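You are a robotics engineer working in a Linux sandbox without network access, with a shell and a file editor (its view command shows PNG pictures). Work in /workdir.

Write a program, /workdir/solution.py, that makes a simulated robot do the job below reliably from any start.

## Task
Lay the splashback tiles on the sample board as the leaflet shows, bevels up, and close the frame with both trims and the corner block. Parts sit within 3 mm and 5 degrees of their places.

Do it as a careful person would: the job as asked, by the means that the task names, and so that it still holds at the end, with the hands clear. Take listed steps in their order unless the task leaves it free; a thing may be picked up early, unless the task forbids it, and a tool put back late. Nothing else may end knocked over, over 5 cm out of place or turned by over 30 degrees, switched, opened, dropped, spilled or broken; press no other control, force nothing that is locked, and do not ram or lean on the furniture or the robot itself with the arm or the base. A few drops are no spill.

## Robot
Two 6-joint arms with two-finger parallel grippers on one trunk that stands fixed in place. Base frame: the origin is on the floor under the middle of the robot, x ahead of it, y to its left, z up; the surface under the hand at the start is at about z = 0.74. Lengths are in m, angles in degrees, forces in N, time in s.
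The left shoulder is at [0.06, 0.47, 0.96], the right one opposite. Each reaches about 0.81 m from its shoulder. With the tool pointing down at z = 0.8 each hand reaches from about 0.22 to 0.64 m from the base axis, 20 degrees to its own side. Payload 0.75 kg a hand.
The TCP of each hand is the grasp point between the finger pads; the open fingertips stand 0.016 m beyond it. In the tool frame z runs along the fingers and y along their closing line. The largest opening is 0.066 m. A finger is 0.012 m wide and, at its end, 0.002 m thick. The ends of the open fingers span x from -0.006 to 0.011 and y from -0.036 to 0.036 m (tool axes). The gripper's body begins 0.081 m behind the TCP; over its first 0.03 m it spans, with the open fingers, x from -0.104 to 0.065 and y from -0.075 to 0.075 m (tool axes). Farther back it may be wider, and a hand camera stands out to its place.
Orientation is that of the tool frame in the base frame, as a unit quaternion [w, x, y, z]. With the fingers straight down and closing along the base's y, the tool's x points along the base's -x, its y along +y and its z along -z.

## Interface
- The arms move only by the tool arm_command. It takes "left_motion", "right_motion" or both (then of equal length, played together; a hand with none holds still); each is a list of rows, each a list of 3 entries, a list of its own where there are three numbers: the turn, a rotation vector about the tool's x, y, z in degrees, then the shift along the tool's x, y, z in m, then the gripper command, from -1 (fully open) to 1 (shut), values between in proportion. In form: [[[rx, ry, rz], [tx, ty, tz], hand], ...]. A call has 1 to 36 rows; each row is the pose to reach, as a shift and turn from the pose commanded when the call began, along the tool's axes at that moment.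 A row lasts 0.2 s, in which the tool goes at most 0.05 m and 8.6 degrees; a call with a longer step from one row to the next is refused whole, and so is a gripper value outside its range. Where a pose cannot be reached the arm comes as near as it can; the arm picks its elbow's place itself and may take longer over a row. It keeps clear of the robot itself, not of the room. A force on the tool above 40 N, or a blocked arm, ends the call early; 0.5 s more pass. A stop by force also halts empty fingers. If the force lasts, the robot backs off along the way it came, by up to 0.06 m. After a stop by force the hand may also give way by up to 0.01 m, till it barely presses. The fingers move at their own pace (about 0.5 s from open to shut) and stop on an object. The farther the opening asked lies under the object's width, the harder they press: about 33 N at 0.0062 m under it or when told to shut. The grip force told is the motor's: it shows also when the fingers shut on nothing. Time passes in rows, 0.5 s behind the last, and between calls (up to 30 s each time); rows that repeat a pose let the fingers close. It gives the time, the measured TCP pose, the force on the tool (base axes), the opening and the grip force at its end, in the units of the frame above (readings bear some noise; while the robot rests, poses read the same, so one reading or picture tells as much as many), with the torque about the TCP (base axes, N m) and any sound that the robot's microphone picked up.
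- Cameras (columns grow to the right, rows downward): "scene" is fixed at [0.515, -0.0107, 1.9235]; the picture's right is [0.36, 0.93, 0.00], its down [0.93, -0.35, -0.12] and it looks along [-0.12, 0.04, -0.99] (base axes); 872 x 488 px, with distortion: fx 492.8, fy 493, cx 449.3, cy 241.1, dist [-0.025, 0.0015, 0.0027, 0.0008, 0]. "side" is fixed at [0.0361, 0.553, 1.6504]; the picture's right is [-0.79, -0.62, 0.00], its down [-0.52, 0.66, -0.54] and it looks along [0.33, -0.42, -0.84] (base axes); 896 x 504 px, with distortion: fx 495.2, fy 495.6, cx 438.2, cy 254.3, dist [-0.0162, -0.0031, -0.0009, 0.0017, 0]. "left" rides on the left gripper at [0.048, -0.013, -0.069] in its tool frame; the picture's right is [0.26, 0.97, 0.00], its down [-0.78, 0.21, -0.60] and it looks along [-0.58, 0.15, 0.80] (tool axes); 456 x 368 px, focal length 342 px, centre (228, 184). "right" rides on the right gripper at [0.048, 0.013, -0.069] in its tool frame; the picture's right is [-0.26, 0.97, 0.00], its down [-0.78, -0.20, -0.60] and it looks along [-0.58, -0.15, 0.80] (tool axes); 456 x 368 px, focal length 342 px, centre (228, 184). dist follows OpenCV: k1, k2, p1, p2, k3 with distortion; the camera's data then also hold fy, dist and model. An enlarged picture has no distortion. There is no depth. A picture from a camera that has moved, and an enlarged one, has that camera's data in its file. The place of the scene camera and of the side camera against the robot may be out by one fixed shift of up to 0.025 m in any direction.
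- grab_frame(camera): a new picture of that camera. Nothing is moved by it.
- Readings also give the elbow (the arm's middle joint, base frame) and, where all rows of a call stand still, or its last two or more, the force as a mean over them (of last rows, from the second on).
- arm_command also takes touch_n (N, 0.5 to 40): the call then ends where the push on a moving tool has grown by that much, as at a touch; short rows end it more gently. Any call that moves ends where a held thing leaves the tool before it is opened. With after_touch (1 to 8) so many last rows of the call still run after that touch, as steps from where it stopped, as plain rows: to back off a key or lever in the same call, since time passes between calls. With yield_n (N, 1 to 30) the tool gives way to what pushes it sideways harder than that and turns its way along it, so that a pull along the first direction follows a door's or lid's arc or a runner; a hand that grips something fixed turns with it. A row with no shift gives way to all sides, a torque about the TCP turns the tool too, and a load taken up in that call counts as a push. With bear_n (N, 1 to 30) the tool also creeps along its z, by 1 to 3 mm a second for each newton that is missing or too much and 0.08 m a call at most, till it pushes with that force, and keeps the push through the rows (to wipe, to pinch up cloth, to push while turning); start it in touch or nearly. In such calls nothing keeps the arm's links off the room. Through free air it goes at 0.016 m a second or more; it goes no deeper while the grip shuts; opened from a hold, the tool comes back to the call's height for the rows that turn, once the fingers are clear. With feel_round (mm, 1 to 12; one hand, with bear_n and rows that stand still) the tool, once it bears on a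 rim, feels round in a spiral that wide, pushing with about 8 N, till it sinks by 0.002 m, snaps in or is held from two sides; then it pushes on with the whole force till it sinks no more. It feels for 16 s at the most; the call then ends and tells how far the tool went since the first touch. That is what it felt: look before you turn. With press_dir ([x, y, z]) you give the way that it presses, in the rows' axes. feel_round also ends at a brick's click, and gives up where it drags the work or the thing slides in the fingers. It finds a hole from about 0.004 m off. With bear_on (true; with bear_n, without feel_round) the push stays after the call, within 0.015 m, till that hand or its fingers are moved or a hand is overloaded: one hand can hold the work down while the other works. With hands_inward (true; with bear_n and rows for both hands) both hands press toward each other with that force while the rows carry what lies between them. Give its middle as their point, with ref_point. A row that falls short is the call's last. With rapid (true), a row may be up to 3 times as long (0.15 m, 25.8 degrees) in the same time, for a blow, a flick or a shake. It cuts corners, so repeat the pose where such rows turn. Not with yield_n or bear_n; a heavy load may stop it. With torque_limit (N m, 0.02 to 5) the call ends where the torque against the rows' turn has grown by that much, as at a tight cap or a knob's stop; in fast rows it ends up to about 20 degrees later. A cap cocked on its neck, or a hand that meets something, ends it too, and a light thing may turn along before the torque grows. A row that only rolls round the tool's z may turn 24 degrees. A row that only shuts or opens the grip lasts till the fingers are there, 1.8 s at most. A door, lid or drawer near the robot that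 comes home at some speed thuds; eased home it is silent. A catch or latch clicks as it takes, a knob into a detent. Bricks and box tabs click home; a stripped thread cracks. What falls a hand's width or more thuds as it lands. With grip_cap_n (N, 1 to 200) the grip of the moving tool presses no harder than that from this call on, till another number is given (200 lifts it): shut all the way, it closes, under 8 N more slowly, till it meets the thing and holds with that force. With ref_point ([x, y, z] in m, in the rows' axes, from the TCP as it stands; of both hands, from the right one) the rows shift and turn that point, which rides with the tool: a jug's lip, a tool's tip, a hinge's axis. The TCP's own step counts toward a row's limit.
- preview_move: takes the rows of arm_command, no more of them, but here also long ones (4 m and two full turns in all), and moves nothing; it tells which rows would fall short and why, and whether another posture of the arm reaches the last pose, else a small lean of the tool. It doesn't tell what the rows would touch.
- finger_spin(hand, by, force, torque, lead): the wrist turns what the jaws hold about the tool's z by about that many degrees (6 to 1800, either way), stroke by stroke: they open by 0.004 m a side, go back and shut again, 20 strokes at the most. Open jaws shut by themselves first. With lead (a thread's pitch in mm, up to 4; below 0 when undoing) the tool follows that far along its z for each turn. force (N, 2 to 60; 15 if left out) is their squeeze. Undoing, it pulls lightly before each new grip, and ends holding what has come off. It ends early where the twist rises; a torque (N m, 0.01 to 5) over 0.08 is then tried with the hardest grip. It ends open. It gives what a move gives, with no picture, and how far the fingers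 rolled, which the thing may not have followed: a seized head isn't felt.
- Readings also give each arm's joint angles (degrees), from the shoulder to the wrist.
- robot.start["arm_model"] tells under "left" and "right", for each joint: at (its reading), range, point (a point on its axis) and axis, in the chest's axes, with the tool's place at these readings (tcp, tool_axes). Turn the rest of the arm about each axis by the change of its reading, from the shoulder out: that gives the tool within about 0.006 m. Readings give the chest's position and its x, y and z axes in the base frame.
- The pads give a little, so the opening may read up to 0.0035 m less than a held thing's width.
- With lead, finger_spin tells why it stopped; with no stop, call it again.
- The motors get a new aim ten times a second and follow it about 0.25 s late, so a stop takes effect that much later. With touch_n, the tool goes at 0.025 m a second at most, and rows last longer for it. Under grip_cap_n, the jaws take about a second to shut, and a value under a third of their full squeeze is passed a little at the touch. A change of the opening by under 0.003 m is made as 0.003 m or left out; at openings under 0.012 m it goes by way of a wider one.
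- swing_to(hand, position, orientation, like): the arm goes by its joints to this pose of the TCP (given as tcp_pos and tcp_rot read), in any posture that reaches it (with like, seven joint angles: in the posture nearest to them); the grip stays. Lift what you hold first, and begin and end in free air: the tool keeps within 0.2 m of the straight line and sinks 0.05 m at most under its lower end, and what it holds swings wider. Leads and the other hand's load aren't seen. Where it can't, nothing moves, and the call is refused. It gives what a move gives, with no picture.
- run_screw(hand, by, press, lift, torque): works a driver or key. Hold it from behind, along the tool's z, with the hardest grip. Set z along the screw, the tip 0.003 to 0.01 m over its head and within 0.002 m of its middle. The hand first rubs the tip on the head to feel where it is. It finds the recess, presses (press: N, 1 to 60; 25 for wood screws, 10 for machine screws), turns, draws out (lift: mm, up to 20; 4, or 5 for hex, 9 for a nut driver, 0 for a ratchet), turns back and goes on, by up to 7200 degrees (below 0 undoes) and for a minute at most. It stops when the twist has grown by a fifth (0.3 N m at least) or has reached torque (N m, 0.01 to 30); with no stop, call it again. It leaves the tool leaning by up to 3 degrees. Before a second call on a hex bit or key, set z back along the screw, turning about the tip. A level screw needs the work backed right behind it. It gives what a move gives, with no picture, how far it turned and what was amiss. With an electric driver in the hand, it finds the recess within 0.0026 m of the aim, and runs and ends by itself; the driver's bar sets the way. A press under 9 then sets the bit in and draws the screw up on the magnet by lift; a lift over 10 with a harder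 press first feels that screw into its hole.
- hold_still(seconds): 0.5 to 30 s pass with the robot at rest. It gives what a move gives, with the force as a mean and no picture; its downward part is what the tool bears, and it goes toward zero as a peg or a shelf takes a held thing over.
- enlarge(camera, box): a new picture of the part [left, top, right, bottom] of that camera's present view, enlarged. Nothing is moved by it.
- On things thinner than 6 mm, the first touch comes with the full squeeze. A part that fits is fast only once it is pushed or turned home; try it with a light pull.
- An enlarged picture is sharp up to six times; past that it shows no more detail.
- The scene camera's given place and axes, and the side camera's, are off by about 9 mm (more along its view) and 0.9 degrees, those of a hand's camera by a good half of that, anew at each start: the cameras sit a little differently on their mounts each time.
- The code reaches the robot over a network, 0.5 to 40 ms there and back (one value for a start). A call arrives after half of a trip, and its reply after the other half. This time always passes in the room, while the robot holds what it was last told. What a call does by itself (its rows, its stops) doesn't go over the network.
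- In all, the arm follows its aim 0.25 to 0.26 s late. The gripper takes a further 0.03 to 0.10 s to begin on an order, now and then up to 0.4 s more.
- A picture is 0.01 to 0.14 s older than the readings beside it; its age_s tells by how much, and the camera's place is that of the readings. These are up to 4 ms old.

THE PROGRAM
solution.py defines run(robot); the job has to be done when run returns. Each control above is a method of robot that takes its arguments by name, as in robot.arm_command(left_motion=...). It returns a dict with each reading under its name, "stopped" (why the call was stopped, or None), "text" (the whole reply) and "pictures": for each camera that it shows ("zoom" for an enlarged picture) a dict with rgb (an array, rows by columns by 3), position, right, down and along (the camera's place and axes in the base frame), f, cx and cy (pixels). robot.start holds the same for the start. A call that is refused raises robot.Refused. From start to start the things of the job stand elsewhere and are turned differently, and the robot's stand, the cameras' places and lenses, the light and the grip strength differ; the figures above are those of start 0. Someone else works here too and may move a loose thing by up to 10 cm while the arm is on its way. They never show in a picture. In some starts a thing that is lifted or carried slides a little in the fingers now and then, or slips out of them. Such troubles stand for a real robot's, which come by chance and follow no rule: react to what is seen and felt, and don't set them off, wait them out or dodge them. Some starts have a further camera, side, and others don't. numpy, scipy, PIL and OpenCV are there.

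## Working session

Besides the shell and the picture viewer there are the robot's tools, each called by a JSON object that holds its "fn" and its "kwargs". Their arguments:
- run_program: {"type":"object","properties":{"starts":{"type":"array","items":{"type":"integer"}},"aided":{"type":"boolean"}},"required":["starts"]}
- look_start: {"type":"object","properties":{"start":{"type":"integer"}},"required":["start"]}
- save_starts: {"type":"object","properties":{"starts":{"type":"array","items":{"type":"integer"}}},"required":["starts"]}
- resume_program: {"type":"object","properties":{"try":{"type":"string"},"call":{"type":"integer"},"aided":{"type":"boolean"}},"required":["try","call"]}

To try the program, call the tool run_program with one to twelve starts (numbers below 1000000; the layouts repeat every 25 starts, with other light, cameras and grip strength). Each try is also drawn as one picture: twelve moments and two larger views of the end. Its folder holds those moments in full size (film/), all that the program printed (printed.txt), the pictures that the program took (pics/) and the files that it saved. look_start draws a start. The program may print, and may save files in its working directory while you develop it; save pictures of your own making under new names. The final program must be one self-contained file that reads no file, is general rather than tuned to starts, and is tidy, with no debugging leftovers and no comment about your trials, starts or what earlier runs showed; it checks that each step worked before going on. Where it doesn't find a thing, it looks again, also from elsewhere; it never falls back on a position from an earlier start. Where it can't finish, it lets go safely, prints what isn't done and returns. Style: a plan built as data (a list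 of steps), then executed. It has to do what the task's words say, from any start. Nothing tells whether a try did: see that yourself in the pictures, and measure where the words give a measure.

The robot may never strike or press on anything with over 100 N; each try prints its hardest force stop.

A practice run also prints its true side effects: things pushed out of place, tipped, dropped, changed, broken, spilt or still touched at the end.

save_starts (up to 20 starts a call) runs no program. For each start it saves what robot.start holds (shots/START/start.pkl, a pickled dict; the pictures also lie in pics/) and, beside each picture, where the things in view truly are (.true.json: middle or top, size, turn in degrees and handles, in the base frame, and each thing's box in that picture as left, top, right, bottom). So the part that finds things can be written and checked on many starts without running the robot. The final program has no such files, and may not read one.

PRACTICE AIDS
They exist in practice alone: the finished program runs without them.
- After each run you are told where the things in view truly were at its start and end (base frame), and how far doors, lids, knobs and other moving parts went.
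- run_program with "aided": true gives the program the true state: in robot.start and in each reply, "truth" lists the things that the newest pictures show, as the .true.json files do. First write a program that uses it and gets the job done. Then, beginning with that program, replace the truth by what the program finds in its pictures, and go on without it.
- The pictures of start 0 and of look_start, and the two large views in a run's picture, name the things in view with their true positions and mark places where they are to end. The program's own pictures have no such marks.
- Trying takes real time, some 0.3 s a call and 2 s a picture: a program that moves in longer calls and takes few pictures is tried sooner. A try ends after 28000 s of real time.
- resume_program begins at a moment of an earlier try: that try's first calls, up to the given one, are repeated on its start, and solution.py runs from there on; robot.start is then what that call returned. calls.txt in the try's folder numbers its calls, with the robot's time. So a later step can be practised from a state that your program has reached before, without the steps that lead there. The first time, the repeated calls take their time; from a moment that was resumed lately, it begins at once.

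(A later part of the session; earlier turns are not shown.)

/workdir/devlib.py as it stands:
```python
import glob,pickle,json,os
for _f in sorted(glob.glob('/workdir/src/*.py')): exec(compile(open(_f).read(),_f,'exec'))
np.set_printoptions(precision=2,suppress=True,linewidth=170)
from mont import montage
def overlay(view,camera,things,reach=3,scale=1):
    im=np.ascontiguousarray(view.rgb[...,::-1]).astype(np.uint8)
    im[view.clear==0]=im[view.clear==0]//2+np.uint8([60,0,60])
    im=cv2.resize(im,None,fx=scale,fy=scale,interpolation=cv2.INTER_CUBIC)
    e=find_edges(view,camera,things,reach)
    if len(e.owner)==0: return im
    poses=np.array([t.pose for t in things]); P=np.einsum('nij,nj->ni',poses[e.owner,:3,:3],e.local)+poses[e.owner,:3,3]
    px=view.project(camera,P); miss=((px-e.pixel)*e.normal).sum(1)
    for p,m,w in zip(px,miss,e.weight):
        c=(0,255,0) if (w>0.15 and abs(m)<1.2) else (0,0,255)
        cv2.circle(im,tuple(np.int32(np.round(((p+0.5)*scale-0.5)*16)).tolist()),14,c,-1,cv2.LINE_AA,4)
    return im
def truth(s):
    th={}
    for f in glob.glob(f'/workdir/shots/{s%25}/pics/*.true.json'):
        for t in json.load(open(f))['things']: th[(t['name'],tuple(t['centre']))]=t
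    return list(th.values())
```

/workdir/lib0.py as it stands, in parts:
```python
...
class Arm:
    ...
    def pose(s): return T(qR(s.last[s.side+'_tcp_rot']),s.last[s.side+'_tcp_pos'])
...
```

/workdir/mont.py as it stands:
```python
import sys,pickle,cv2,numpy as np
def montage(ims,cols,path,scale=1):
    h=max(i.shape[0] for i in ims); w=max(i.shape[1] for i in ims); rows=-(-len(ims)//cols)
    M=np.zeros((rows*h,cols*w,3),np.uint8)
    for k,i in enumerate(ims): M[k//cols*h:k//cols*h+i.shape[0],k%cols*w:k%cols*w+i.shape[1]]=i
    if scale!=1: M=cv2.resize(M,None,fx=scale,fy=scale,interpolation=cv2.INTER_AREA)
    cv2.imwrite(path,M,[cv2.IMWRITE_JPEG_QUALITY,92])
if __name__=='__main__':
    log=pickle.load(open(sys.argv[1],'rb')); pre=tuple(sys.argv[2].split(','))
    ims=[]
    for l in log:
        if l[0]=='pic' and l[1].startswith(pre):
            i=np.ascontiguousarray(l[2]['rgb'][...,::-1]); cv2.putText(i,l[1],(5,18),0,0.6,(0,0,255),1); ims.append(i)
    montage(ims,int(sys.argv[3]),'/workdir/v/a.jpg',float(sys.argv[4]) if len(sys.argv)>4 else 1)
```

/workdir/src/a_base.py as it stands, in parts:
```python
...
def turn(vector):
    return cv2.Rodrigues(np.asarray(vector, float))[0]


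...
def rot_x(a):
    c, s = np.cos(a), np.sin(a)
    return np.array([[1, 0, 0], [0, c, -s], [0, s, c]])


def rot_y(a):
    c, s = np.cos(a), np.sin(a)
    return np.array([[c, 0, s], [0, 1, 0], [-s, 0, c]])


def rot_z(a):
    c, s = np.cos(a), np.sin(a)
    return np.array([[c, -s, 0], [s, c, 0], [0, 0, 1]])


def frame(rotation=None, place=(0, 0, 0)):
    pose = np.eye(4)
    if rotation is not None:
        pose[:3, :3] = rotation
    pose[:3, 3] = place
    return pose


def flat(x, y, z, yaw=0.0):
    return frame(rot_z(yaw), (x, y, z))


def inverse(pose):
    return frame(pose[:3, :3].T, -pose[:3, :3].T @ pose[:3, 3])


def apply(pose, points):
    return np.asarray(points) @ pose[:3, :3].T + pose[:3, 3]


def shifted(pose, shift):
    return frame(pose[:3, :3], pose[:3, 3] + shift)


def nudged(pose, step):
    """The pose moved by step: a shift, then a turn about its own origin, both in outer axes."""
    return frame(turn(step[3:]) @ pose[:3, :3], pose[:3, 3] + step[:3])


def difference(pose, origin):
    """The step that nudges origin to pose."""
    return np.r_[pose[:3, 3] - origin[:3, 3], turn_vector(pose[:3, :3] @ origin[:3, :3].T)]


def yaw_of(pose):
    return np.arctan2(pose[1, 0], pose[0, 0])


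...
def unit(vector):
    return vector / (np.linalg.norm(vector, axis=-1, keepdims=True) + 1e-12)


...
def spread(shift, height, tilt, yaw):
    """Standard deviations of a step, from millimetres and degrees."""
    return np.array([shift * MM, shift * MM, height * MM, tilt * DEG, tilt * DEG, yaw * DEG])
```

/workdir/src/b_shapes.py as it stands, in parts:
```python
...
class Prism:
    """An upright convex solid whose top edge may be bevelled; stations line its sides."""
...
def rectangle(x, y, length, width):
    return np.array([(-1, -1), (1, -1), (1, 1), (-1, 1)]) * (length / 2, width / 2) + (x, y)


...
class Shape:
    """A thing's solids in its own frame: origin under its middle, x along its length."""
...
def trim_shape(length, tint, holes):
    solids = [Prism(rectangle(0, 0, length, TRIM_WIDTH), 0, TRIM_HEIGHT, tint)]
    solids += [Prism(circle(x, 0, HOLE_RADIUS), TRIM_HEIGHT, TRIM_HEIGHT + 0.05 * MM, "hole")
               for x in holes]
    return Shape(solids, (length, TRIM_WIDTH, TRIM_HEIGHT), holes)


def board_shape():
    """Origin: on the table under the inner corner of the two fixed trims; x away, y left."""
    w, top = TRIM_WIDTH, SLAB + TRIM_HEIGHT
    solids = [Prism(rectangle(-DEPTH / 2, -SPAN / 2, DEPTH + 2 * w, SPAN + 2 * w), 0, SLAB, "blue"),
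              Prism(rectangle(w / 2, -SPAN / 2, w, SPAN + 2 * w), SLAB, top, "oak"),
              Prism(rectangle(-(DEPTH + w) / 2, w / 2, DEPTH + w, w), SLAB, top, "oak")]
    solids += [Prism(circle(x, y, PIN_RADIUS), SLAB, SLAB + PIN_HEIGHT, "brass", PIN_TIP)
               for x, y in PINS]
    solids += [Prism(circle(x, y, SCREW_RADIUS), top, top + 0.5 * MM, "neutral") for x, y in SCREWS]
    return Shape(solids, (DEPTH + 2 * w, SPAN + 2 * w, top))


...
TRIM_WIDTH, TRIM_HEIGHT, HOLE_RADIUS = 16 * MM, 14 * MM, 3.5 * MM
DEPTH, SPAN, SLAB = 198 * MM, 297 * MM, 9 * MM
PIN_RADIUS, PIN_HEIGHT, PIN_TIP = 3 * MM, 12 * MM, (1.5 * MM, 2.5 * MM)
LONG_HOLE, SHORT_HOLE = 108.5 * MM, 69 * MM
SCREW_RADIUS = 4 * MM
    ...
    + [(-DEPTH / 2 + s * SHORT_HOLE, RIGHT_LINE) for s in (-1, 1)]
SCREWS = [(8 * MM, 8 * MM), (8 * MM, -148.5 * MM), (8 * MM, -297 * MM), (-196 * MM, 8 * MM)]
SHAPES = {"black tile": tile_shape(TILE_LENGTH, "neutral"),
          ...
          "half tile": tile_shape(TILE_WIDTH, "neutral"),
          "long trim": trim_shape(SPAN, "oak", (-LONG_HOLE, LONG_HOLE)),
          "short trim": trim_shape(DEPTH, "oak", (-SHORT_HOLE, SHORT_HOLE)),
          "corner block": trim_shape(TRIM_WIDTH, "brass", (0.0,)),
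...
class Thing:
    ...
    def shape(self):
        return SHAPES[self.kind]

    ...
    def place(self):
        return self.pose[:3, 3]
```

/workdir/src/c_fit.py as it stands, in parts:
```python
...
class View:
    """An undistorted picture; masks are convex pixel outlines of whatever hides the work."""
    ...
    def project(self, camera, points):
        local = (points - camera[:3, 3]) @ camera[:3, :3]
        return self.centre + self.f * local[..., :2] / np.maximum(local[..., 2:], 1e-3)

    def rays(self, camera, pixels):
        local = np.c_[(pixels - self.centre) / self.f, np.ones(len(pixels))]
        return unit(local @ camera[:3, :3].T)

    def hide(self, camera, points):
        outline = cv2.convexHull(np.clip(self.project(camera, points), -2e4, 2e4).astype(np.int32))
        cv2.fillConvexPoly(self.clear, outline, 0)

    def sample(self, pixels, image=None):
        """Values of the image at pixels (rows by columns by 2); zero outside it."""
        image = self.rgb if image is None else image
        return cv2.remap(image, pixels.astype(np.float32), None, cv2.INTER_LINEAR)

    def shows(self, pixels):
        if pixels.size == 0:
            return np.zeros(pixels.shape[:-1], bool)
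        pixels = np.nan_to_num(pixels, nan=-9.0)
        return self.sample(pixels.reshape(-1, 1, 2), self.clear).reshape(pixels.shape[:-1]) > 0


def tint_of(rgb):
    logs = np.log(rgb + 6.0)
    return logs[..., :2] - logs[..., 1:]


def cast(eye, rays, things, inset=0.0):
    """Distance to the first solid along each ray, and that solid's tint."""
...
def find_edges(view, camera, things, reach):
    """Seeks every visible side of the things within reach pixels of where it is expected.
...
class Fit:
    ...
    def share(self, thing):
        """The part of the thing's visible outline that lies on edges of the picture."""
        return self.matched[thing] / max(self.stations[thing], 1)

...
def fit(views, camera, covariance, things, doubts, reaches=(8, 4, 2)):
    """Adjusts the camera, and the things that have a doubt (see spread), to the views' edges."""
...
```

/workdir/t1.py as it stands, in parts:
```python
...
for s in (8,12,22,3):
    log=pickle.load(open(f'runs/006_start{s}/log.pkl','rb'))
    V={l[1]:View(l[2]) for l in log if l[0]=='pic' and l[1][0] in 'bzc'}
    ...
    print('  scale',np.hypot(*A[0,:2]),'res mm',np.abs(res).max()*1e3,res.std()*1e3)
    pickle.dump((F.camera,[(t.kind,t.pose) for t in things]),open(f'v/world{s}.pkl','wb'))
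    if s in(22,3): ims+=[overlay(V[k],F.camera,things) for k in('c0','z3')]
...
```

View /workdir/v/a.jpg

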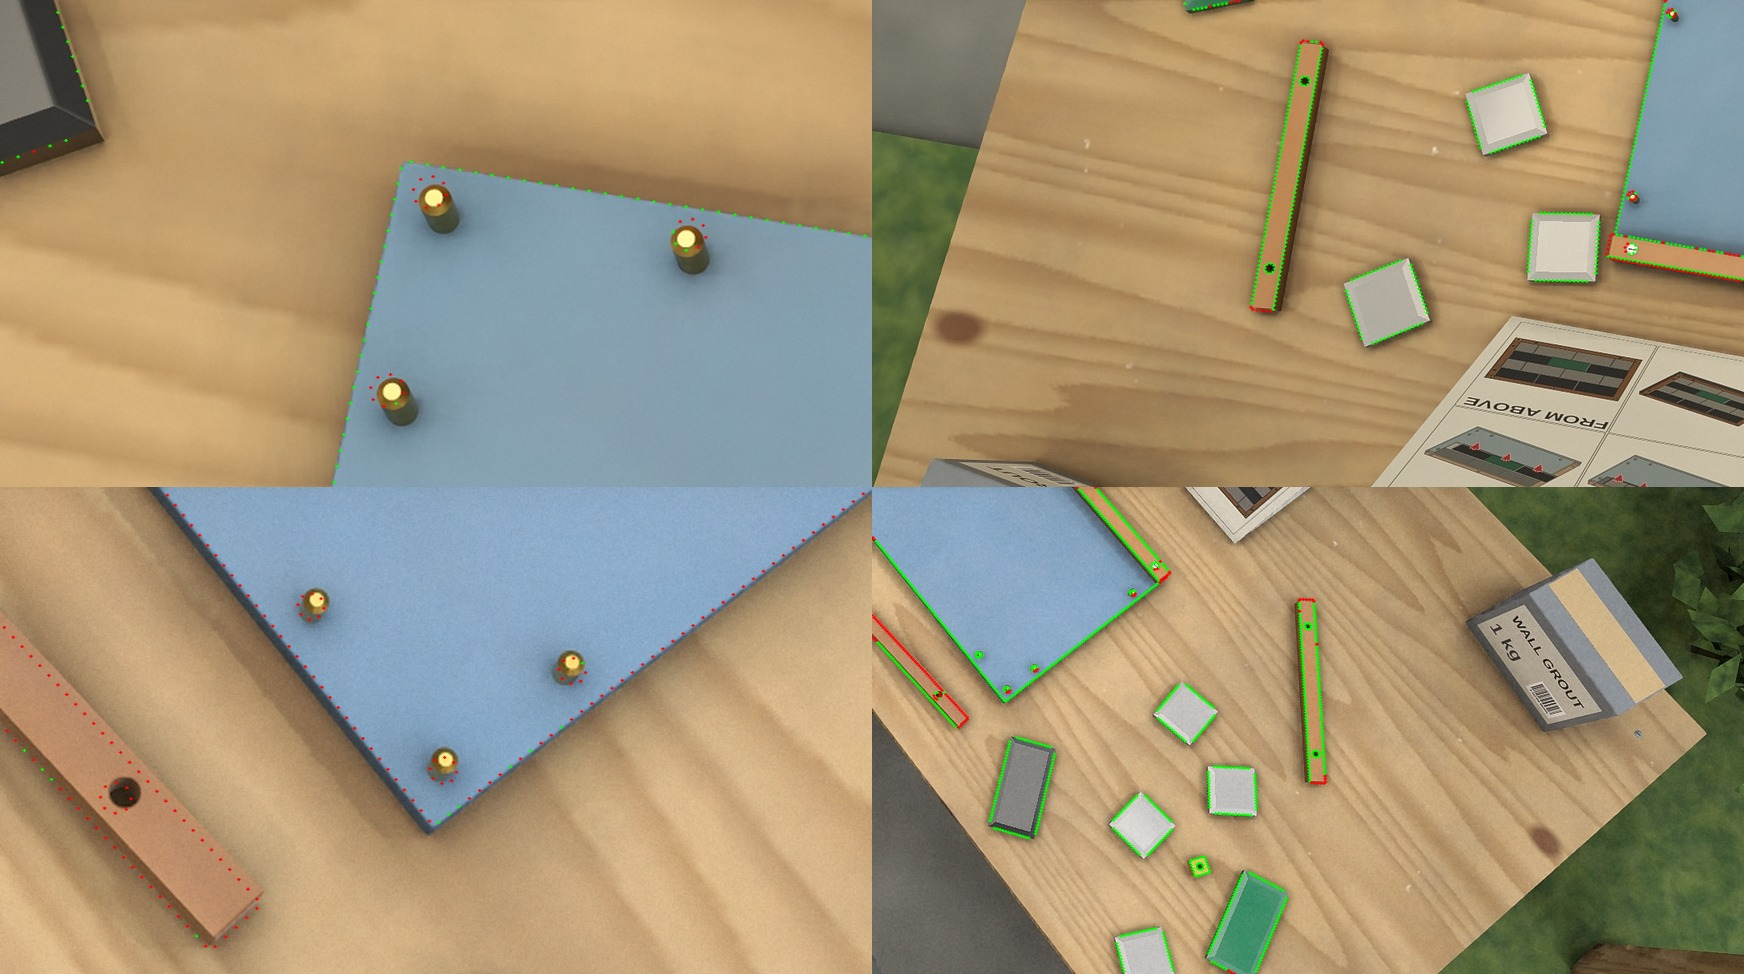

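```bash
cd /workdir && cat > t2.py <<'EOF'
from devlib import *
import devlib
def side_offsets(views,cam,things,th,reach=6):
    """per side: median offset in mm of comb"""
    out={}
    for v in views:
        e=find_edges(v,cam,things,reach); k=(e.owner==things.index(th))&(e.weight>0.3)
        L=e.local[k]; P=apply(th.pose,L); r=v.rays(cam,e.pixel[k]); t=(P[:,2]-cam[2,3])/r[:,2]; Q=apply(inverse(th.pose),cam[:3,3]+r*t[:,None])
        c=th.shape.solids[0].corners
        for name,m,ax in(('x-',abs(L[:,0]-c[0,0])<1e-6,0),('x+',abs(L[:,0]-c[2,0])<1e-6,0),('y-',abs(L[:,1]-c[0,1])<1e-6,1),('y+',abs(L[:,1]-c[2,1])<1e-6,1)):
            out.setdefault(name,[]).extend(apply(th.pose,Q[m]).tolist())
    return {k:np.array(v) for k,v in out.items()}
for s in (8,12,22,3):
    log=pickle.load(open(f'runs/006_start{s}/log.pkl','rb'))
    V={l[1]:View(l[2]) for l in log if l[0]=='pic' and l[1][0] in 'bzc'}
    cam,W=pickle.load(open(f'v/world{s}.pkl','rb')); things=[Thing(*w) for w in W]
    tr=np.array([t['centre'][:2] for t in truth(s)]); E=np.array([t.place[:2] for t in things[1:-1]])
    G=np.array([tr[np.argmin(np.linalg.norm(tr-e,axis=1))] for e in E])
    A,_=cv2.estimateAffinePartial2D(E,G,ransacReprojThreshold=0.002); sc=np.hypot(*A[0,:2]); a=np.arctan2(A[1,0],A[0,0])
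    def mv(P): 
        p=P[:3,3]; return frame(rot_z(a)@P[:3,:3],np.r_[A@np.r_[p[:2],1],TABLE_Z+(p[2]-TABLE_Z)*sc])
    cam=mv(cam)
    for t in things: t.pose=mv(t.pose)
    for t,g in zip(things[1:-1],G): t.pose[:2,3]=g
    D={t:spread(.3,.01,.01,2) for t in things[1:-1]}; D[things[-1]]=spread(3,.01,.01,5)
    cov=np.diag(np.array([.01,.01,.02,1*DEG,1*DEG,1*DEG])**2)
    F=fit(list(V.values()),cam,cov,things[1:],D,(4,3,2,2)); cam=F.camera
    B=things[0]; print(s,'board yaw',yaw_of(B.pose)/DEG,B.place*1000,'view',(cam[:3,3]-B.place)[:2]/1.13, 'cam err',difference(cam,V['board'].given)*[1e3,1e3,1e3,57.3,57.3,57.3])
    B.pose=flat(*B.place,0)
    pieces=[]
    for i,so in enumerate(B.shape.solids):
        c=so.corners.mean(0); SHAPES[f'p{i}']=Shape([Prism(so.corners-c,so.bottom,so.top,so.tint,PIN_TIP if so.tint=='brass' else (0,0))],(0,0,0))
        pieces.append(Thing(f'p{i}',B.pose@flat(*c,0)))
    vs=[V[k] for k in('board','c0','c1','c2')]
    fit(vs,cam,np.eye(6)*1e-14,pieces,{p:spread(3,.01,.01,.01) for p in pieces},(12,8,5,3))
    so=[side_offsets(vs,cam,pieces,p,8) for p in pieces[:3]]
    o=np.array([np.median(so[1]['x-'][:,0]),np.median(so[2]['y-'][:,1])]); print('  origin',o*1000)
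    for n,d in zip(('slab','far','left'),so): print('  ',n,{k:round((np.median(v[:,'xy'.index(k[0])])-o['xy'.index(k[0])])*1000,2) if len(v) else None for k,v in d.items()})
    print('   pins',[((p.place[:2]-o)*1000).round(1).tolist() for p in pieces[3:8]]); print('   screws',[((p.place[:2]-o)*1000).round(1).tolist() for p in pieces[8:]])
    B.pose=flat(*o,TABLE_Z)
    pickle.dump((cam,[(t.kind,t.pose) for t in things]),open(f'v/tworld{s}.pkl','wb'))
EOF
python3 t2.py 2>&1 | sed 's/np.float64//g'
```

```text
8 board yaw 0.06934202316797433 [614.29  98.7  740.  ] view [-0.35 -0.05] cam err [ 2.94  8.51  7.02 -0.17 -0.52  0.54]
  origin [615.25  99.8 ]
   slab {'x-': (-217.25), 'x+': None, 'y-': (-316.57), 'y+': (15.63)}
   far {'x-': (0.0), 'x+': (15.31), 'y-': (-314.49), 'y+': (15.19)}
   left {'x-': (-215.01), 'x+': (-0.95), 'y-': (0.0), 'y+': (15.39)}
   pins [[-207.2, -306.8], [-207.2, -259.7], [-207.2, -39.3], [-169.7, -306.9], [-29.4, -306.8]]
   screws [[7.8, 7.6], [7.9, -149.6], [8.1, -299.0], [-199.0, 7.7]]
12 board yaw 0.03153614267852814 [513.24 199.39 740.  ] view [ 0.19 -0.23] cam err [-0.65  4.73  5.9   0.91  0.25  0.54]
  origin [514.05 199.7 ]
   slab {'x-': (-216.9), 'x+': None, 'y-': (-316.35), 'y+': None}
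   far {'x-': (0.0), 'x+': (15.24), 'y-': (-314.42), 'y+': (15.22)}
   left {'x-': (-215.16), 'x+': (-1.1), 'y-': (0.0), 'y+': (15.31)}
   pins [[-207.4, -306.6], [-207.4, -259.5], [-207.6, -39.3], [-169.9, -306.6], [-29.9, -306.7]]
   screws [[7.5, 8.0], [7.4, -149.3], [7.5, -298.4], [-199.4, 7.9]]
22 board yaw 0.02149297013264389 [613.53  99.22 740.  ] view [ 0.12 -0.05] cam err [-3.7   2.62 26.26 -0.51 -0.72  0.59]
  origin [614.28 100.04]
   slab {'x-': (-216.95), 'x+': None, 'y-': (-316.8), 'y+': None}
   far {'x-': (0.0), 'x+': (15.23), 'y-': (-314.86), 'y+': None}
   left {'x-': (-215.07), 'x+': (-1.07), 'y-': (0.0), 'y+': (15.25)}
   pins [[-207.5, -307.1], [-207.5, -260.0], [-207.5, -39.7], [-170.0, -307.1], [-29.7, -307.2]]
   screws [[7.5, 7.6], [7.6, -149.7], [7.6, -299.0], [-199.3, 7.5]]
3 board yaw 0.08633367823666577 [664.25  99.48 740.  ] view [-0.39 -0.34] cam err [13.56 -0.64 11.39  0.24  0.73  0.01]
  origin [665.53  99.98]
   slab {'x-': (-217.62), 'x+': (15.39), 'y-': (-316.58), 'y+': (15.17)}
   far {'x-': (0.0), 'x+': (15.26), 'y-': (-314.21), 'y+': None}
   left {'x-': (-215.32), 'x+': (-1.23), 'y-': (0.0), 'y+': (15.4)}
   pins [[-207.5, -306.7], [-207.5, -259.6], [-207.5, -39.0], [-169.8, -306.7], [-29.5, -306.7]]
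   screws [[7.8, 8.0], [7.9, -149.2], [8.1, -298.7], [-199.3, 8.1]]
```

```bash
cd /workdir
python3 - <<'EOF'
import re
s=open('/workdir/src/b_shapes.py').read()
s=s.replace('''    w, top = TRIM_WIDTH, SLAB + TRIM_HEIGHT
    solids = [Prism(rectangle(-DEPTH / 2, -SPAN / 2, DEPTH + 2 * w, SPAN + 2 * w), 0, SLAB, "blue"),
              Prism(rectangle(w / 2, -SPAN / 2, w, SPAN + 2 * w), SLAB, top, "oak"),
              Prism(rectangle(-(DEPTH + w) / 2, w / 2, DEPTH + w, w), SLAB, top, "oak")]
''','''    w, top = TRIM_WIDTH, SLAB + TRIM_HEIGHT

    def box(near, far, right, left):
        return np.array([(near, right), (far, right), (far, left), (near, left)]) * MM

    solids = [Prism(box(-216.7, 15.7, -316.2, 15.7), 0, SLAB, "blue"),
              Prism(box(0.4, 15.7, -314.1, 15.7), SLAB, top, "oak"),
              Prism(box(-214.7, -0.6, 0.4, 15.7), SLAB, top, "oak")]
''')
s=s.replace('198 * MM, 297 * MM, 9 * MM','199 * MM, 298.5 * MM, 9 * MM').replace('108.5 * MM, 69 * MM','110.2 * MM, 70.1 * MM')
s=s.replace('SCREWS = [(8 * MM, 8 * MM), (8 * MM, -148.5 * MM), (8 * MM, -297 * MM), (-196 * MM, 8 * MM)]','SCREWS = np.array([(8, 8), (8, -149.2), (8, -298.5), (-199, 8)]) * MM')
s=s.replace('trim_shape(SPAN,','trim_shape(297 * MM,').replace('trim_shape(DEPTH,','trim_shape(198 * MM,')
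open('/workdir/src/b_shapes.py','w').write(s)
import pickle,cv2,numpy as np
from mont import montage
ims=[]
log=pickle.load(open('/workdir/runs/006_start8/log.pkl','rb'))
for l in log:
    if l[0]=='pic' and l[1] in('h_right_g0','h_right_g1','h_left_g0','h_left_g1'):
        i=l[2]['rgb'][60:260,:,::-1]; i=(255*(i/255.)**0.5).astype(np.uint8); ims.append(cv2.resize(i,None,fx=2,fy=2,interpolation=cv2.INTER_CUBIC))
montage(ims,2,'/workdir/v/a.jpg')
EOF
```

```text
(no output)
```

View /workdir/v/a.jpg

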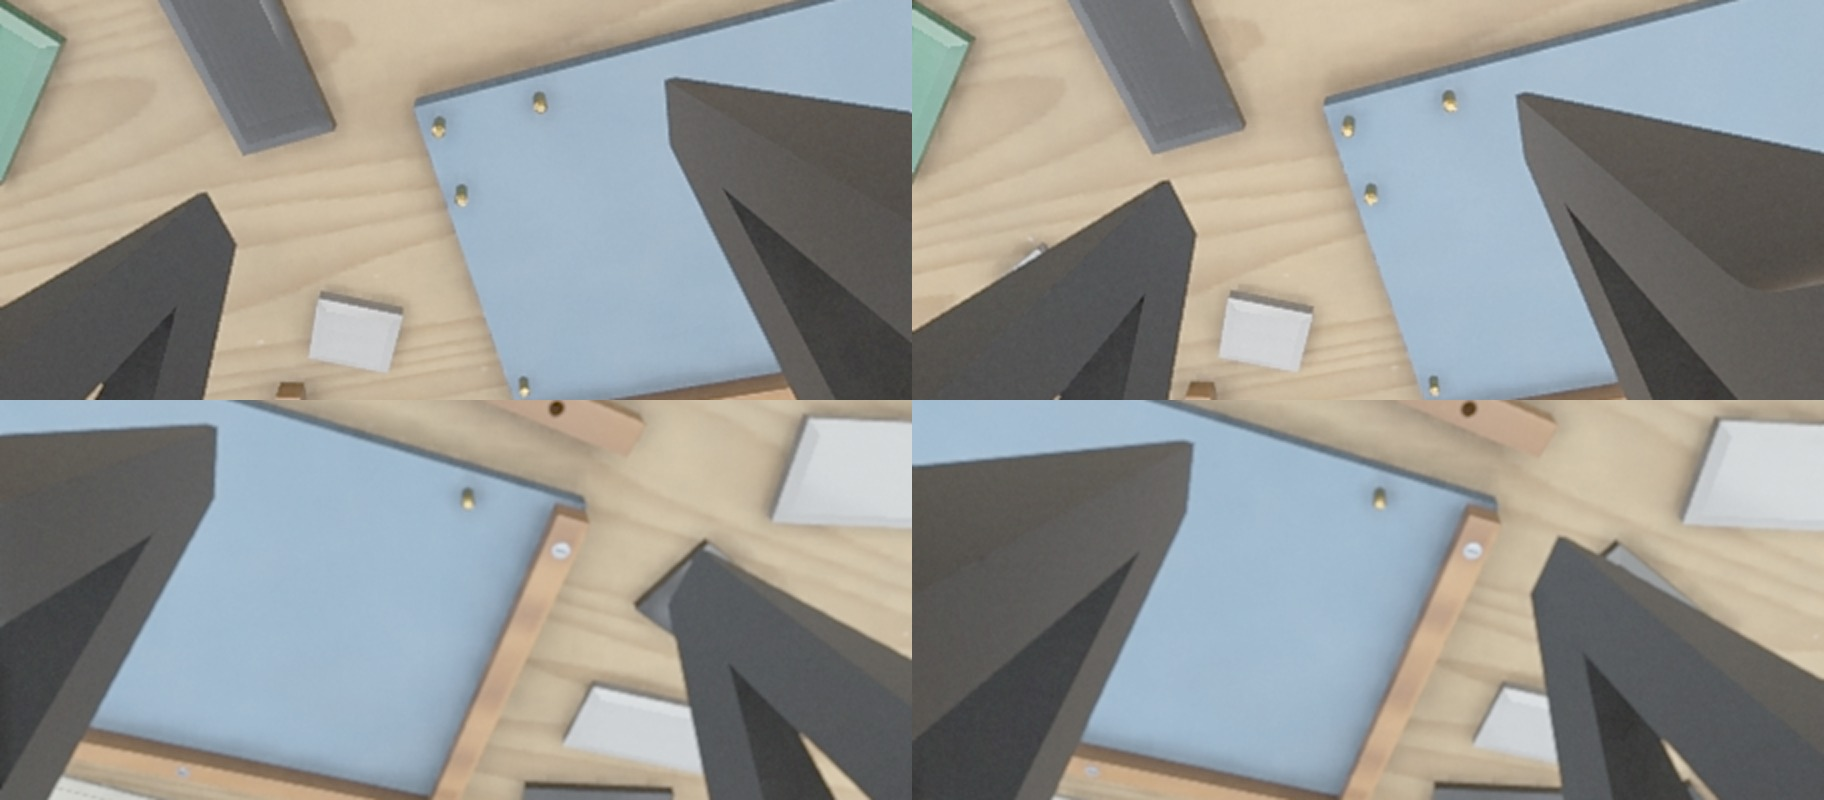

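```bash
cd /workdir && cat > src/e_fingers.py <<'EOF'


# ---------------------------------------------------------------- the fingers in their camera

TIP_Z = 16 * MM
# Outline of a finger as its camera sees it, as (x, y beyond its pad, z) in the tool frame.
FINGER_OUTLINE = np.array([(17, 16, -25), (8.5, 2, 16), (8.5, 0, 16), (-3.5, 0, 16), (-17, 1.5, -25)]) * MM
FINGER_ROOT = np.array([(x, y, -58) for x in (-30, 34) for y in (1, 32)]) * MM


def finger(points, sign, width):
    return (points + (0, width / 2, 0)) * (1, sign, 1)


def outline_stations(width):
    """Points along both fingers' outlines, their directions, and the side that faces outward."""
    points, along, signs = [], [], []
    for sign in (-1, 1):
        corners = finger(FINGER_OUTLINE, sign, width)
        for k, count in ((0, 14), (2, 10), (3, 14)):
            shares = np.linspace(0.12, 0.88, count)[:, None]
            points.append(corners[k] + shares * (corners[k + 1] - corners[k]))
            along.append(np.tile(unit(corners[k + 1] - corners[k]), (count, 1)))
            signs.append(np.full(count, sign))
    return np.concatenate(points), np.concatenate(along), np.concatenate(signs)


def outline_profile(view, mount, width, steps):
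    """Brightness across the fingers' outlines, from inside to outside."""
    points, along, signs = outline_stations(width)
    pixels = view.project(mount, points)
    tangent = unit(view.project(mount, points + along * MM) - pixels)
    normal = np.c_[-tangent[:, 1], tangent[:, 0]] * signs[:, None]
    track = pixels[:, None] + normal[:, None] * steps[None, :, None]
    brightness = sum(view.sample(track + t * tangent[:, None]) for t in (-1, 0, 1)).mean(-1) / 3
    return points, pixels, normal, brightness, view.shows(track).all(1)


def fit_mount(shots, nominal):
    """The camera's pose in the tool frame, from (view, opening) pairs, and the share that fits."""
    def contrast(mount):
        profiles = [outline_profile(view, mount, width, np.array([-5.0, 5.0])) for view, width in shots]
        return sum(np.clip(np.log((b[shown, 1] + 10) / (b[shown, 0] + 10)), -1, 1).sum()
                   for _, _, _, b, shown in profiles)

    offsets = itertools.product(np.arange(-12, 13, 2) * MM, np.arange(-12, 13, 2) * MM, (-8 * MM, 0, 8 * MM))
    mount = max((shifted(nominal, nominal[:3, :3] @ offset) for offset in offsets), key=contrast)
    information = np.diag(spread(5, 5, 0.5, 0.5) ** -2.0)
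    for reach in (12, 8, 4, 3, 3):
        steps = np.arange(-reach - 1, reach + 1.1, 0.25)
        matrix, pull, fits = information.copy(), -information @ difference(mount, nominal), []
        for view, width in shots:
            points, pixels, normal, brightness, shown = outline_profile(view, mount, width, steps)
            rise = cv2.GaussianBlur(brightness[:, 8:] - brightness[:, :-8], (7, 1), 1.5)
            dark = brightness[:, :1] + 15
            found = steps[4:-4][np.argmax(rise / (brightness[:, :-8] + 60), 1)]
            clear = shown & (rise.max(1) > 0.4 * dark[:, 0])
            jacobian = np.array([((view.project(nudged(mount, step), points) - pixels) * normal).sum(1) / 1e-5
                                 for step in np.eye(6) * 1e-5]).T
            weight = clear / (1 + (found / (reach / 2)) ** 2) ** 2
            matrix += jacobian.T @ (jacobian * weight[:, None])
            pull += jacobian.T @ (weight * found)
            fits.append(clear & (np.abs(found) < 1.2))
        mount = nudged(mount, np.linalg.solve(matrix, pull))
    return mount, np.mean(fits)


def hide_fingers(view, mount, width):
    margins = np.array(list(itertools.product((-1, 1), repeat=3))) * 0.7 * MM
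    back = FINGER_OUTLINE[3:] + ((0, 2 * MM, 0), (0, 15 * MM, 0))
    for sign in (-1, 1):
        hull = finger(np.vstack([FINGER_OUTLINE, back, FINGER_ROOT]), sign, width)
        points = (hull[:, None] + margins).reshape(-1, 3)
        view.hide(mount, points)
EOF
cat > t3.py <<'EOF'
from devlib import *
import devlib,time
from scipy.optimize import least_squares
sets=[]
def rd(r,side): return frame(Rotation.from_quat(np.roll(r[side+'_tcp_rot'],-1)).as_matrix(),r[side+'_tcp_pos'])
for s in (8,12,22,3):
    log=pickle.load(open(f'runs/006_start{s}/log.pkl','rb'))
    for side in('left','right'):
        H=[l for l in log if l[0]=='pic' and l[1].startswith('h_'+side)]
        noms=[inverse(rd(l[3],side))@View(l[2]).given for l in H]
        nom=nudged(noms[0],np.mean([difference(n,noms[0]) for n in noms],0))
        if s in(8,12): print(side,nom[:3,3]*1000,np.round(nom[:3,:3].T*1000,1).tolist(),np.std([difference(n,noms[0]) for n in noms],0)*1000)
        sets.append([s,side,nom,[(View(l[2]),l[3][side+'_gripper_width']) for l in H[:4]+H[6:9]],None])
for it in range(3):
    obs=[]
    for S in sets:
        t=time.time(); S[4],q=fit_mount(S[3][:2],S[2]); print(S[0],S[1],round(q,2),difference(S[4],S[2])*[1e3,1e3,1e3,57.3,57.3,57.3],round(time.time()-t,1))
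        o=[]
        for view,w in S[3]:
            steps=np.arange(-9,9.1,.25); pts,px,n,b,sh=outline_profile(view,S[4],w,steps)
            rise=cv2.GaussianBlur(b[:,8:]-b[:,:-8],(7,1),1.5); f=steps[4:-4][np.argmax(rise/(b[:,:-8]+60),1)]
            o.append((view,w,px+n*f[:,None],n,sh&(rise.max(1)>0.4*(b[:,0]+15))))
        obs.append(o)
    F0=devlib.FINGER_OUTLINE.copy(); idx=([0,0,1,1,3,4,4],[0,1,0,1,0,0,1])
    def res(p):
        F=F0.copy(); F[idx]+=p[:7]*MM; F[2,0]=F[1,0]; F[2:4,1]+=p[7]*MM; F[1:4,2]+=p[8]*MM; devlib.FINGER_OUTLINE[:]=F; r=[p[:9]/np.array([5,5,3,.5,3,5,5,.5,.01])]
        for k,(S,o) in enumerate(zip(sets,obs)):
            m=nudged(S[4],p[9+6*k:15+6*k]*MM*np.array([1,1,1,10,10,10])); r.append(difference(m,S[2])/spread(3,3,.3,.3)*.5)
            for view,w,px,n,ok in o: r.append((((view.project(m,outline_stations(w)[0])-px)*n).sum(1))[ok])
        return np.concatenate(r)
    sol=least_squares(res,np.zeros(9+6*len(sets)),loss='soft_l1',f_scale=0.7,max_nfev=8); r=res(sol.x)
    print('outline',np.round(devlib.FINGER_OUTLINE*1000,2).tolist(),np.median(np.abs(r)))
EOF
python3 t3.py
```

```text
left [ 47.74 -12.78 -69.66] [[254.7, 967.0, 0.0], [-776.3, 204.5, -596.3], [-576.7, 151.9, 802.7]] [0.42 0.42 0.19 1.57 1.9  0.69]
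right [ 47.83  12.81 -69.72] [[-257.7, 966.2, 0.2], [-775.8, -206.8, -596.1], [-576.0, -153.8, 802.9]] [0.21 0.26 0.14 1.28 1.66 0.8 ]
left [ 47.72 -12.6  -69.69] [[255.7, 966.7, 0.0], [-775.8, 205.2, -596.7], [-576.9, 152.6, 802.4]] [0.41 0.29 0.17 1.09 1.14 0.68]
right [ 47.85  12.58 -69.69] [[-256.1, 966.7, -0.0], [-775.6, -205.5, -596.8], [-576.9, -152.8, 802.4]] [0.24 0.24 0.11 1.27 0.89 0.92]
8 left 0.41 [-6.9   1.95  6.91  0.45  0.86 -0.21] 0.3
8 right 0.57 [ 0.28  1.88 -0.65 -0.62  1.5  -0.1 ] 0.3
12 left 0.39 [ 1.95 -0.75  2.12  0.8   1.82 -0.39] 0.3
12 right 0.3 [-2.77 -6.38  6.76 -0.08  1.39 -0.23] 0.3
22 left 0.57 [ 3.09  0.16 -0.77  0.66  1.31  0.15] 0.3
22 right 0.39 [-3.21 -2.73  5.12 -0.17  1.12  0.39] 0.3
3 left 0.49 [ 2.27  4.45 -0.87  0.16  1.2   0.58] 0.3
3 right 0.54 [ 1.63 -2.24  1.46 -0.48  1.57  0.57] 0.3
outline [[15.06, 19.36, -25.0], [7.53, 1.84, 15.69], [7.53, 0.04, 15.69], [-1.97, 0.04, 15.69], [-18.06, 4.18, -25.0]] 0.231118506212749
8 left 0.86 [-5.33  0.45  0.15 -0.31  0.45 -0.35] 0.3
8 right 0.93 [-0.21  3.45 -0.54  0.13  1.13  0.21] 0.3
12 left 0.93 [ 4.09 -1.79 -3.24 -0.04  1.17 -0.21] 0.3
12 right 0.87 [-3.02 -4.79  5.79  0.52  1.12  0.11] 0.3
22 left 0.93 [ 2.79 -1.03 -0.61  0.08  0.85 -0.08] 0.3
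22 right 0.88 [-3.66 -1.25  4.18  0.74  0.95  0.68] 0.3
3 left 0.93 [ 2.82  2.03 -3.16 -0.34  0.65 -0.12] 0.4
3 right 0.93 [ 1.2  -1.28  1.45 -0.01  1.21  0.76] 0.3
outline [[15.14, 19.71, -25.0], [7.04, 1.74, 15.69], [7.04, 0.04, 15.69], [-2.79, 0.04, 15.69], [-17.44, 4.08, -25.0]] 0.15225512198109684
8 left 0.85 [-4.51  0.57  0.79 -0.25 -0.46 -0.31] 0.3
8 right 0.93 [0.71 3.26 0.2  0.05 0.16 0.14] 0.3
12 left 0.93 [ 4.93 -1.65 -2.49  0.02  0.29 -0.16] 0.3
12 right 0.88 [-2.3  -4.84  6.47  0.49  0.21  0.1 ] 0.3
22 left 0.93 [ 3.68 -0.9   0.18  0.13 -0.11 -0.03] 0.3
22 right 0.88 [-2.88 -1.31  4.88  0.71  0.    0.66] 0.3
3 left 0.93 [ 3.66  2.13 -2.4  -0.29 -0.24 -0.09] 0.3
3 right 0.93 [ 2.04 -1.28  2.26 -0.01  0.25  0.76] 0.4
outline [[14.86, 19.73, -25.0], [6.78, 1.73, 15.69], [6.78, 0.04, 15.69], [-3.06, 0.04, 15.69], [-17.7, 4.07, -25.0]] 0.14957450855631713
```

```bash
cd /workdir && python3 - <<'EOF'
s=open('/workdir/src/e_fingers.py').read()
s=s.replace("np.array([(17, 16, -25), (8.5, 2, 16), (8.5, 0, 16), (-3.5, 0, 16), (-17, 1.5, -25)]) * MM","np.array([(14.9, 19.7, -25), (6.8, 1.7, 15.7), (6.8, 0, 15.7),\n                           (-3.1, 0, 15.7), (-17.7, 4.1, -25)]) * MM")
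s=s.replace("TIP_Z = 16 * MM","TIP = np.array([1.9, 0, 15.7]) * MM")
open('/workdir/src/e_fingers.py','w').write(s)
EOF
cat >> src/c_fit.py <<'EOF'


def align_roughly(view, camera, things, step=5, margin=14):
    """The camera, turned so that the tints of the model lie best on those of the picture."""
    height, width = (n // step for n in view.clear.shape)
    columns, rows = (np.arange(-margin, n + margin) * step + (step - 1) / 2 for n in (width, height))
    pixels = np.dstack(np.meshgrid(columns, rows))
    _, tints = cast(camera[:3, 3], view.rays(camera, pixels.reshape(-1, 2)), things)
    model = cv2.GaussianBlur(np.float32(tints.reshape(pixels.shape)), (0, 0), 1.0)
    inner = pixels[margin:-margin, margin:-margin]
    seen = tint_of(view.sample(inner, cv2.blur(view.rgb, (step, step))))
    score = cv2.matchTemplate(model, seen, cv2.TM_CCOEFF_NORMED, mask=np.float32(view.shows(inner)))
    row, column = np.unravel_index(np.argmax(np.nan_to_num(score, nan=-1, posinf=-1, neginf=-1)), score.shape)
    right, down = (np.array([column, row]) - margin) * step / view.f * 0.9
    return camera @ frame(turn([-down, right, 0]))
EOF
cat > src/f_kin.py <<'EOF'


# ---------------------------------------------------------------- arm kinematics

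UPPER_ARM, FOREARM, WRIST_TO_TCP = 0.30585, 0.3, 0.19973
TOOL_IN_WRIST = np.array([[0, 0, 1.0], [0, 1, 0], [-1, 0, 0]])
SHOULDERS = {"left": np.array([0.06, 0.47, 0.96]), "right": np.array([0.06, -0.47, 0.96])}


def chain(side, q):
    """Elbow, wrist and tool pose. Joints: azimuth, shoulder, elbow, roll, pitch, roll; zero is straight ahead."""
    rotation = rot_z(q[0]) @ rot_y(q[1])
    elbow = SHOULDERS[side] + rotation[:, 0] * UPPER_ARM
    rotation = rotation @ rot_y(q[2])
    wrist = elbow + rotation[:, 0] * FOREARM
    rotation = rotation @ rot_x(q[3]) @ rot_y(q[4]) @ rot_x(q[5])
    return elbow, wrist, frame(rotation @ TOOL_IN_WRIST, wrist + rotation[:, 0] * WRIST_TO_TCP)


def forward(side, q):
    return chain(side, q)[2]


def joints_for(side, pose):
    """Elbow-up joint angles; beyond reach the elbow comes out as zero."""
    wrist = pose[:3, 3] - WRIST_TO_TCP * pose[:3, 2] - SHOULDERS[side]
    bend = np.arccos(np.clip((wrist @ wrist - UPPER_ARM ** 2 - FOREARM ** 2) / (2 * UPPER_ARM * FOREARM), -1, 1))
    lift = -np.arctan2(wrist[2], np.hypot(*wrist[:2])) \
        - np.arctan2(FOREARM * np.sin(bend), UPPER_ARM + FOREARM * np.cos(bend))
    azimuth = np.arctan2(wrist[1], wrist[0])
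    m = (rot_z(azimuth) @ rot_y(lift + bend)).T @ pose[:3, :3] @ TOOL_IN_WRIST.T
    return np.array([azimuth, lift, bend, np.arctan2(m[1, 0], -m[2, 0]),
                     np.arccos(np.clip(m[0, 0], -1, 1)), np.arctan2(m[0, 1], m[0, 2])])


def camera_mount(side):
    """Where the hand's camera is said to sit in the tool frame."""
    s = 1 if side == "right" else -1
    axes = np.array([(-0.256 * s, 0.9667, 0), (-0.7757, -0.2054 * s, -0.5967), (-0.5768, -0.1527 * s, 0.8024)])
    return frame(Rotation.from_matrix(axes.T).as_matrix(), (47.8 * MM, 12.7 * MM * s, -69.7 * MM))
EOF
cat > t4.py <<'EOF'
from devlib import *
import time,sys
out=[];ims=[]
for s in (8,12,22,3):
    log=pickle.load(open(f'runs/006_start{s}/log.pkl','rb'))
    cam,W=pickle.load(open(f'v/tworld{s}.pkl','rb')); things=[Thing(*w) for w in W]
    things[0].pose=flat(*(np.round(things[0].place[:2]/0.005)*0.005-0.0005),TABLE_Z)
    V=[View(l[2]) for l in log if l[0]=='pic' and l[1][0] in 'bzc']
    D={t:spread(1,.01,.01,1) for t in things[1:]}; D[things[0]]=spread(1,.01,.01,.01)
    for t in things[-3:]: D[t]=spread(3,.01,.01,2)
    F=fit(V,cam,np.diag(spread(.1,1,.02,.02)**2),things,D,(8,5,3,2)); print('scene',np.array([F.share(t) for t in things]))
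    for side in('right','left'):
        H=[l for l in log if l[0]=='pic' and l[1].startswith('h_'+side)]
        nom=camera_mount(side); mount,_=fit_mount([(View(l[2]),l[3][side+'_gripper_width']) for l in H[:2]],nom)
        t0=time.time()
        for l in [H[0]]+H[5:]:
            v=View(l[2]); hide_fingers(v,mount,l[3][side+'_gripper_width']); read=v.given@inverse(nom)
            c=align_roughly(v,read@mount,things)
            F=fit([v],c,np.diag(spread(15,15,3,3)**2),things,{},(20,12,8,4,2,2))
            n=sum(F.stations.values()); m=sum(F.matched.values()); tool=F.camera@inverse(mount)
            q=joints_for(side,read); qt=joints_for(side,tool)
            out.append(dict(s=s,side=side,read=read,tool=tool,cov=F.covariance,camera=F.camera,mount=mount,share=m/max(n,1),n=m,q=q,dir=l[4] if len(l)>4 else None,qc=l[5] if len(l)>4 else None,tag=l[1]))
            if s==8 and side=='right': print(l[1],int(m),round(m/n,2),difference(tool,read)*[1e3,1e3,1e3,57.3,57.3,57.3],(qt-q)/DEG,np.sqrt(np.diag(F.covariance))[[0,2,3]]*[1e3,1e3,57.3])
            if s==8 and len(ims)<12: ims.append(overlay(v,F.camera,things))
        print(s,side,(time.time()-t0)/23,np.array([o['share'] for o in out[-23:]]))
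    pickle.dump((cam,[(t.kind,t.pose) for t in things]),open(f'v/tworld2_{s}.pkl','wb'))
pickle.dump(out,open('v/hand.pkl','wb')); montage(ims,4,'v/a.jpg')
EOF
python3 t4.py
```

```text
scene [0.98 0.99 0.97 1.   0.99 0.98 0.96 1.   1.   1.   1.   0.97 0.95 0.96 1.   0.91 0.94 1.  ]
h_right_g0 750 0.94 [ 0.76  0.85 -2.13 -0.87 -0.02 -0.97] [ 0.27  0.72 -0.58 -0.56  0.5   1.38] [0.28 0.39 0.07]
h_right_0 260 0.93 [-0.96  1.8  -3.83 -0.48  0.09 -0.86] [ 0.65  0.35  0.28 -1.13 -0.9   2.17] [0.43 0.78 0.12]
h_right_1 192 0.86 [-0.53 -0.08 -2.23 -0.71  0.11 -0.74] [ 0.3   0.35 -0.2  -0.88  0.32  1.37] [0.64 0.43 0.19]
h_right_2 377 0.8 [ 0.27 -5.83 -3.48  0.05  0.42 -0.45] [-0.6  -0.27  1.28  0.58 -0.69 -0.57] [0.16 0.45 0.07]
h_right_3 219 0.87 [ 2.38 -1.46 -4.08 -0.06  0.65 -0.93] [-0.36  1.   -0.9   0.23  0.51  0.48] [0.41 0.42 0.12]
h_right_4 415 0.84 [ 1.83  4.75 -1.26 -0.7  -0.13 -1.05] [ 0.41  1.91 -3.35 -0.69  1.95  1.47] [0.4  0.51 0.09]
h_right_5 183 0.92 [-0.84  0.14 -1.19 -1.29 -0.41 -1.36] [ 0.61  0.13  0.11 -1.7   0.07  2.8 ] [0.56 0.34 0.16]
h_right_6 235 0.87 [ 1.34 -3.54 -6.35  0.29  0.18 -0.06] [-0.59  0.39  0.86  0.95 -1.39 -1.12] [0.7  1.   0.13]
h_right_7 268 0.92 [ 1.57 -0.39 -0.59 -0.45  0.65 -0.84] [ 0.18  0.69 -0.91 -0.57  0.95  1.3 ] [0.43 0.42 0.09]
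h_right_8 678 0.93 [ 0.19 -5.17 -4.87  0.11  0.61 -0.32] [-0.73  0.15  0.95  1.34 -0.32 -1.5 ] [0.16 0.51 0.06]
h_right_9 242 0.93 [-0.48  1.36 -1.68 -0.51  0.1  -0.81] [ 0.47  0.31 -0.11 -0.74  0.09  1.71] [0.44 0.32 0.18]
h_right_10 177 0.8 [ 6.57 -1.3  -0.98 -0.29  1.15 -0.85] [-0.94  1.38 -2.1   0.65  1.75 -0.32] [2.58 1.32 0.26]
h_right_11 421 0.9 [-0.08  0.86 -1.51 -0.31 -0.08 -0.81] [ 0.3   0.39 -0.25 -0.57  0.25  1.4 ] [0.4  0.55 0.11]
h_right_12 146 0.92 [ 2.67 -2.86 -3.85  0.09  0.74 -0.36] [-0.6   0.51 -0.25  0.76  0.19 -0.49] [3.45 1.1  0.67]
h_right_13 222 0.85 [ 0.57 -4.2  -2.62  0.46  0.27 -1.25] [-0.8   0.09  0.45  0.67 -0.52  0.05] [0.95 0.51 0.27]
h_right_14 470 0.85 [ 1.87 -3.61 -3.49 -0.23  0.48 -0.7 ] [-0.48  0.52 -0.22  0.05  0.22  0.21] [0.36 0.3  0.05]
h_right_15 612 0.96 [ 2.52 -3.68 -4.52  0.36  0.33 -0.58] [-0.56  0.19  0.45  0.42 -0.65  0.1 ] [0.55 0.42 0.06]
h_right_16 123 0.84 [ 5.14 -2.03 -3.23  0.71  1.87 -0.63] [-1.53  0.74 -1.27  5.63 -0.44 -5.59] [1.62 0.86 0.35]
h_right_17 195 0.94 [ 1.32  2.88 -4.8  -0.86  0.   -0.99] [ 0.54  1.33 -1.73 -1.86  0.95  2.36] [1.16 0.89 0.3 ]
h_right_18 249 0.94 [ 0.07  2.07 -1.67 -0.29 -0.34 -0.73] [ 0.47  0.38 -0.24 -1.14  0.01  1.79] [0.83 0.66 0.13]
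h_right_19 762 0.92 [ 1.33 -6.75 -2.59  0.07  0.71 -0.47] [-1.01 -0.19  0.82  1.85 -0.19 -1.93] [0.21 0.43 0.04]
h_right_20 185 0.94 [-1.17 -0.7  -3.26 -0.34  0.19 -0.82] [ 0.12  0.2   0.29 -0.31 -0.22  1.07] [0.83 1.28 0.14]
h_right_21 578 0.87 [ 1.21 -4.34 -6.42  0.27 -0.01 -0.64] [-0.57  0.1   1.25  0.25 -1.53 -0.09] [0.22 0.5  0.06]
8 right 0.1249692440032959 [0.94 0.93 0.86 0.8  0.87 0.84 0.92 0.87 0.92 0.93 0.93 0.8  0.9  0.92 0.85 0.85 0.96 0.84 0.94 0.94 0.92 0.94 0.87]
8 left 0.11541865182959515 [0.94 0.96 0.78 0.76 0.77 0.88 0.94 0.71 0.75 0.69 0.88 0.69 0.82 0.98 0.84 0.97 0.82 0.88 0.82 0.86 0.74 0.88 0.95]
scene [0.83 0.99 1.   0.97 1.   0.97 1.   0.98 0.99 0.89 0.99 0.95 1.   0.98 1.   0.94 0.96 0.89]
12 right 0.1080701558486275 [0.96 0.94 0.82 0.73 0.86 0.9  0.96 0.88 0.89 0.83 0.88 0.91 0.91 0.98 0.98 0.88 0.93 0.89 0.99 0.94 0.9  0.84 0.94]
12 left 0.11317265552023183 [0.92 0.73 0.89 0.73 0.89 0.8  0.72 0.9  0.62 0.74 0.94 0.92 0.78 0.97 0.95 0.29 0.89 0.98 0.9  0.83 0.87 0.88 0.96]
scene [0.83 0.96 1.   1.   1.   1.   0.99 1.   0.99 0.98 0.91 1.   0.96 1.   0.96 0.37 0.99 0.89]
22 right 0.10763896029928456 [0.92 0.93 0.49 0.56 0.96 0.88 0.9  0.85 0.88 0.88 0.82 0.84 0.88 0.62 0.89 0.83 0.92 0.85 0.81 0.84 0.93 0.91 0.79]
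22 left 0.11569370394167693 [0.94 0.71 0.99 0.84 0.71 0.84 0.72 0.81 0.77 0.76 0.83 0.79 0.82 0.78 0.68 0.98 0.73 0.92 0.94 0.65 0.79 0.98 0.86]
scene [0.95 0.98 1.   1.   0.99 1.   1.   1.   0.99 0.99 1.   0.98 0.99 1.   0.98 0.54 0.95 1.  ]
3 right 0.09913456958273183 [0.83 0.83 0.96 0.84 0.81 0.91 0.76 0.88 0.5  0.95 0.88 0.75 0.73 0.82 0.84 0.76 0.8  0.51 0.85 0.68 0.75 0.75 0.97]
3 left 0.10121496863987135 [0.92 0.96 0.97 0.73 0.78 0.88 0.65 0.9  0.98 0.98 0.73 0.72 0.91 0.97 0.86 0.97 0.82 0.76 0.77 0.65 0.97 0.84 0.8 ]
```

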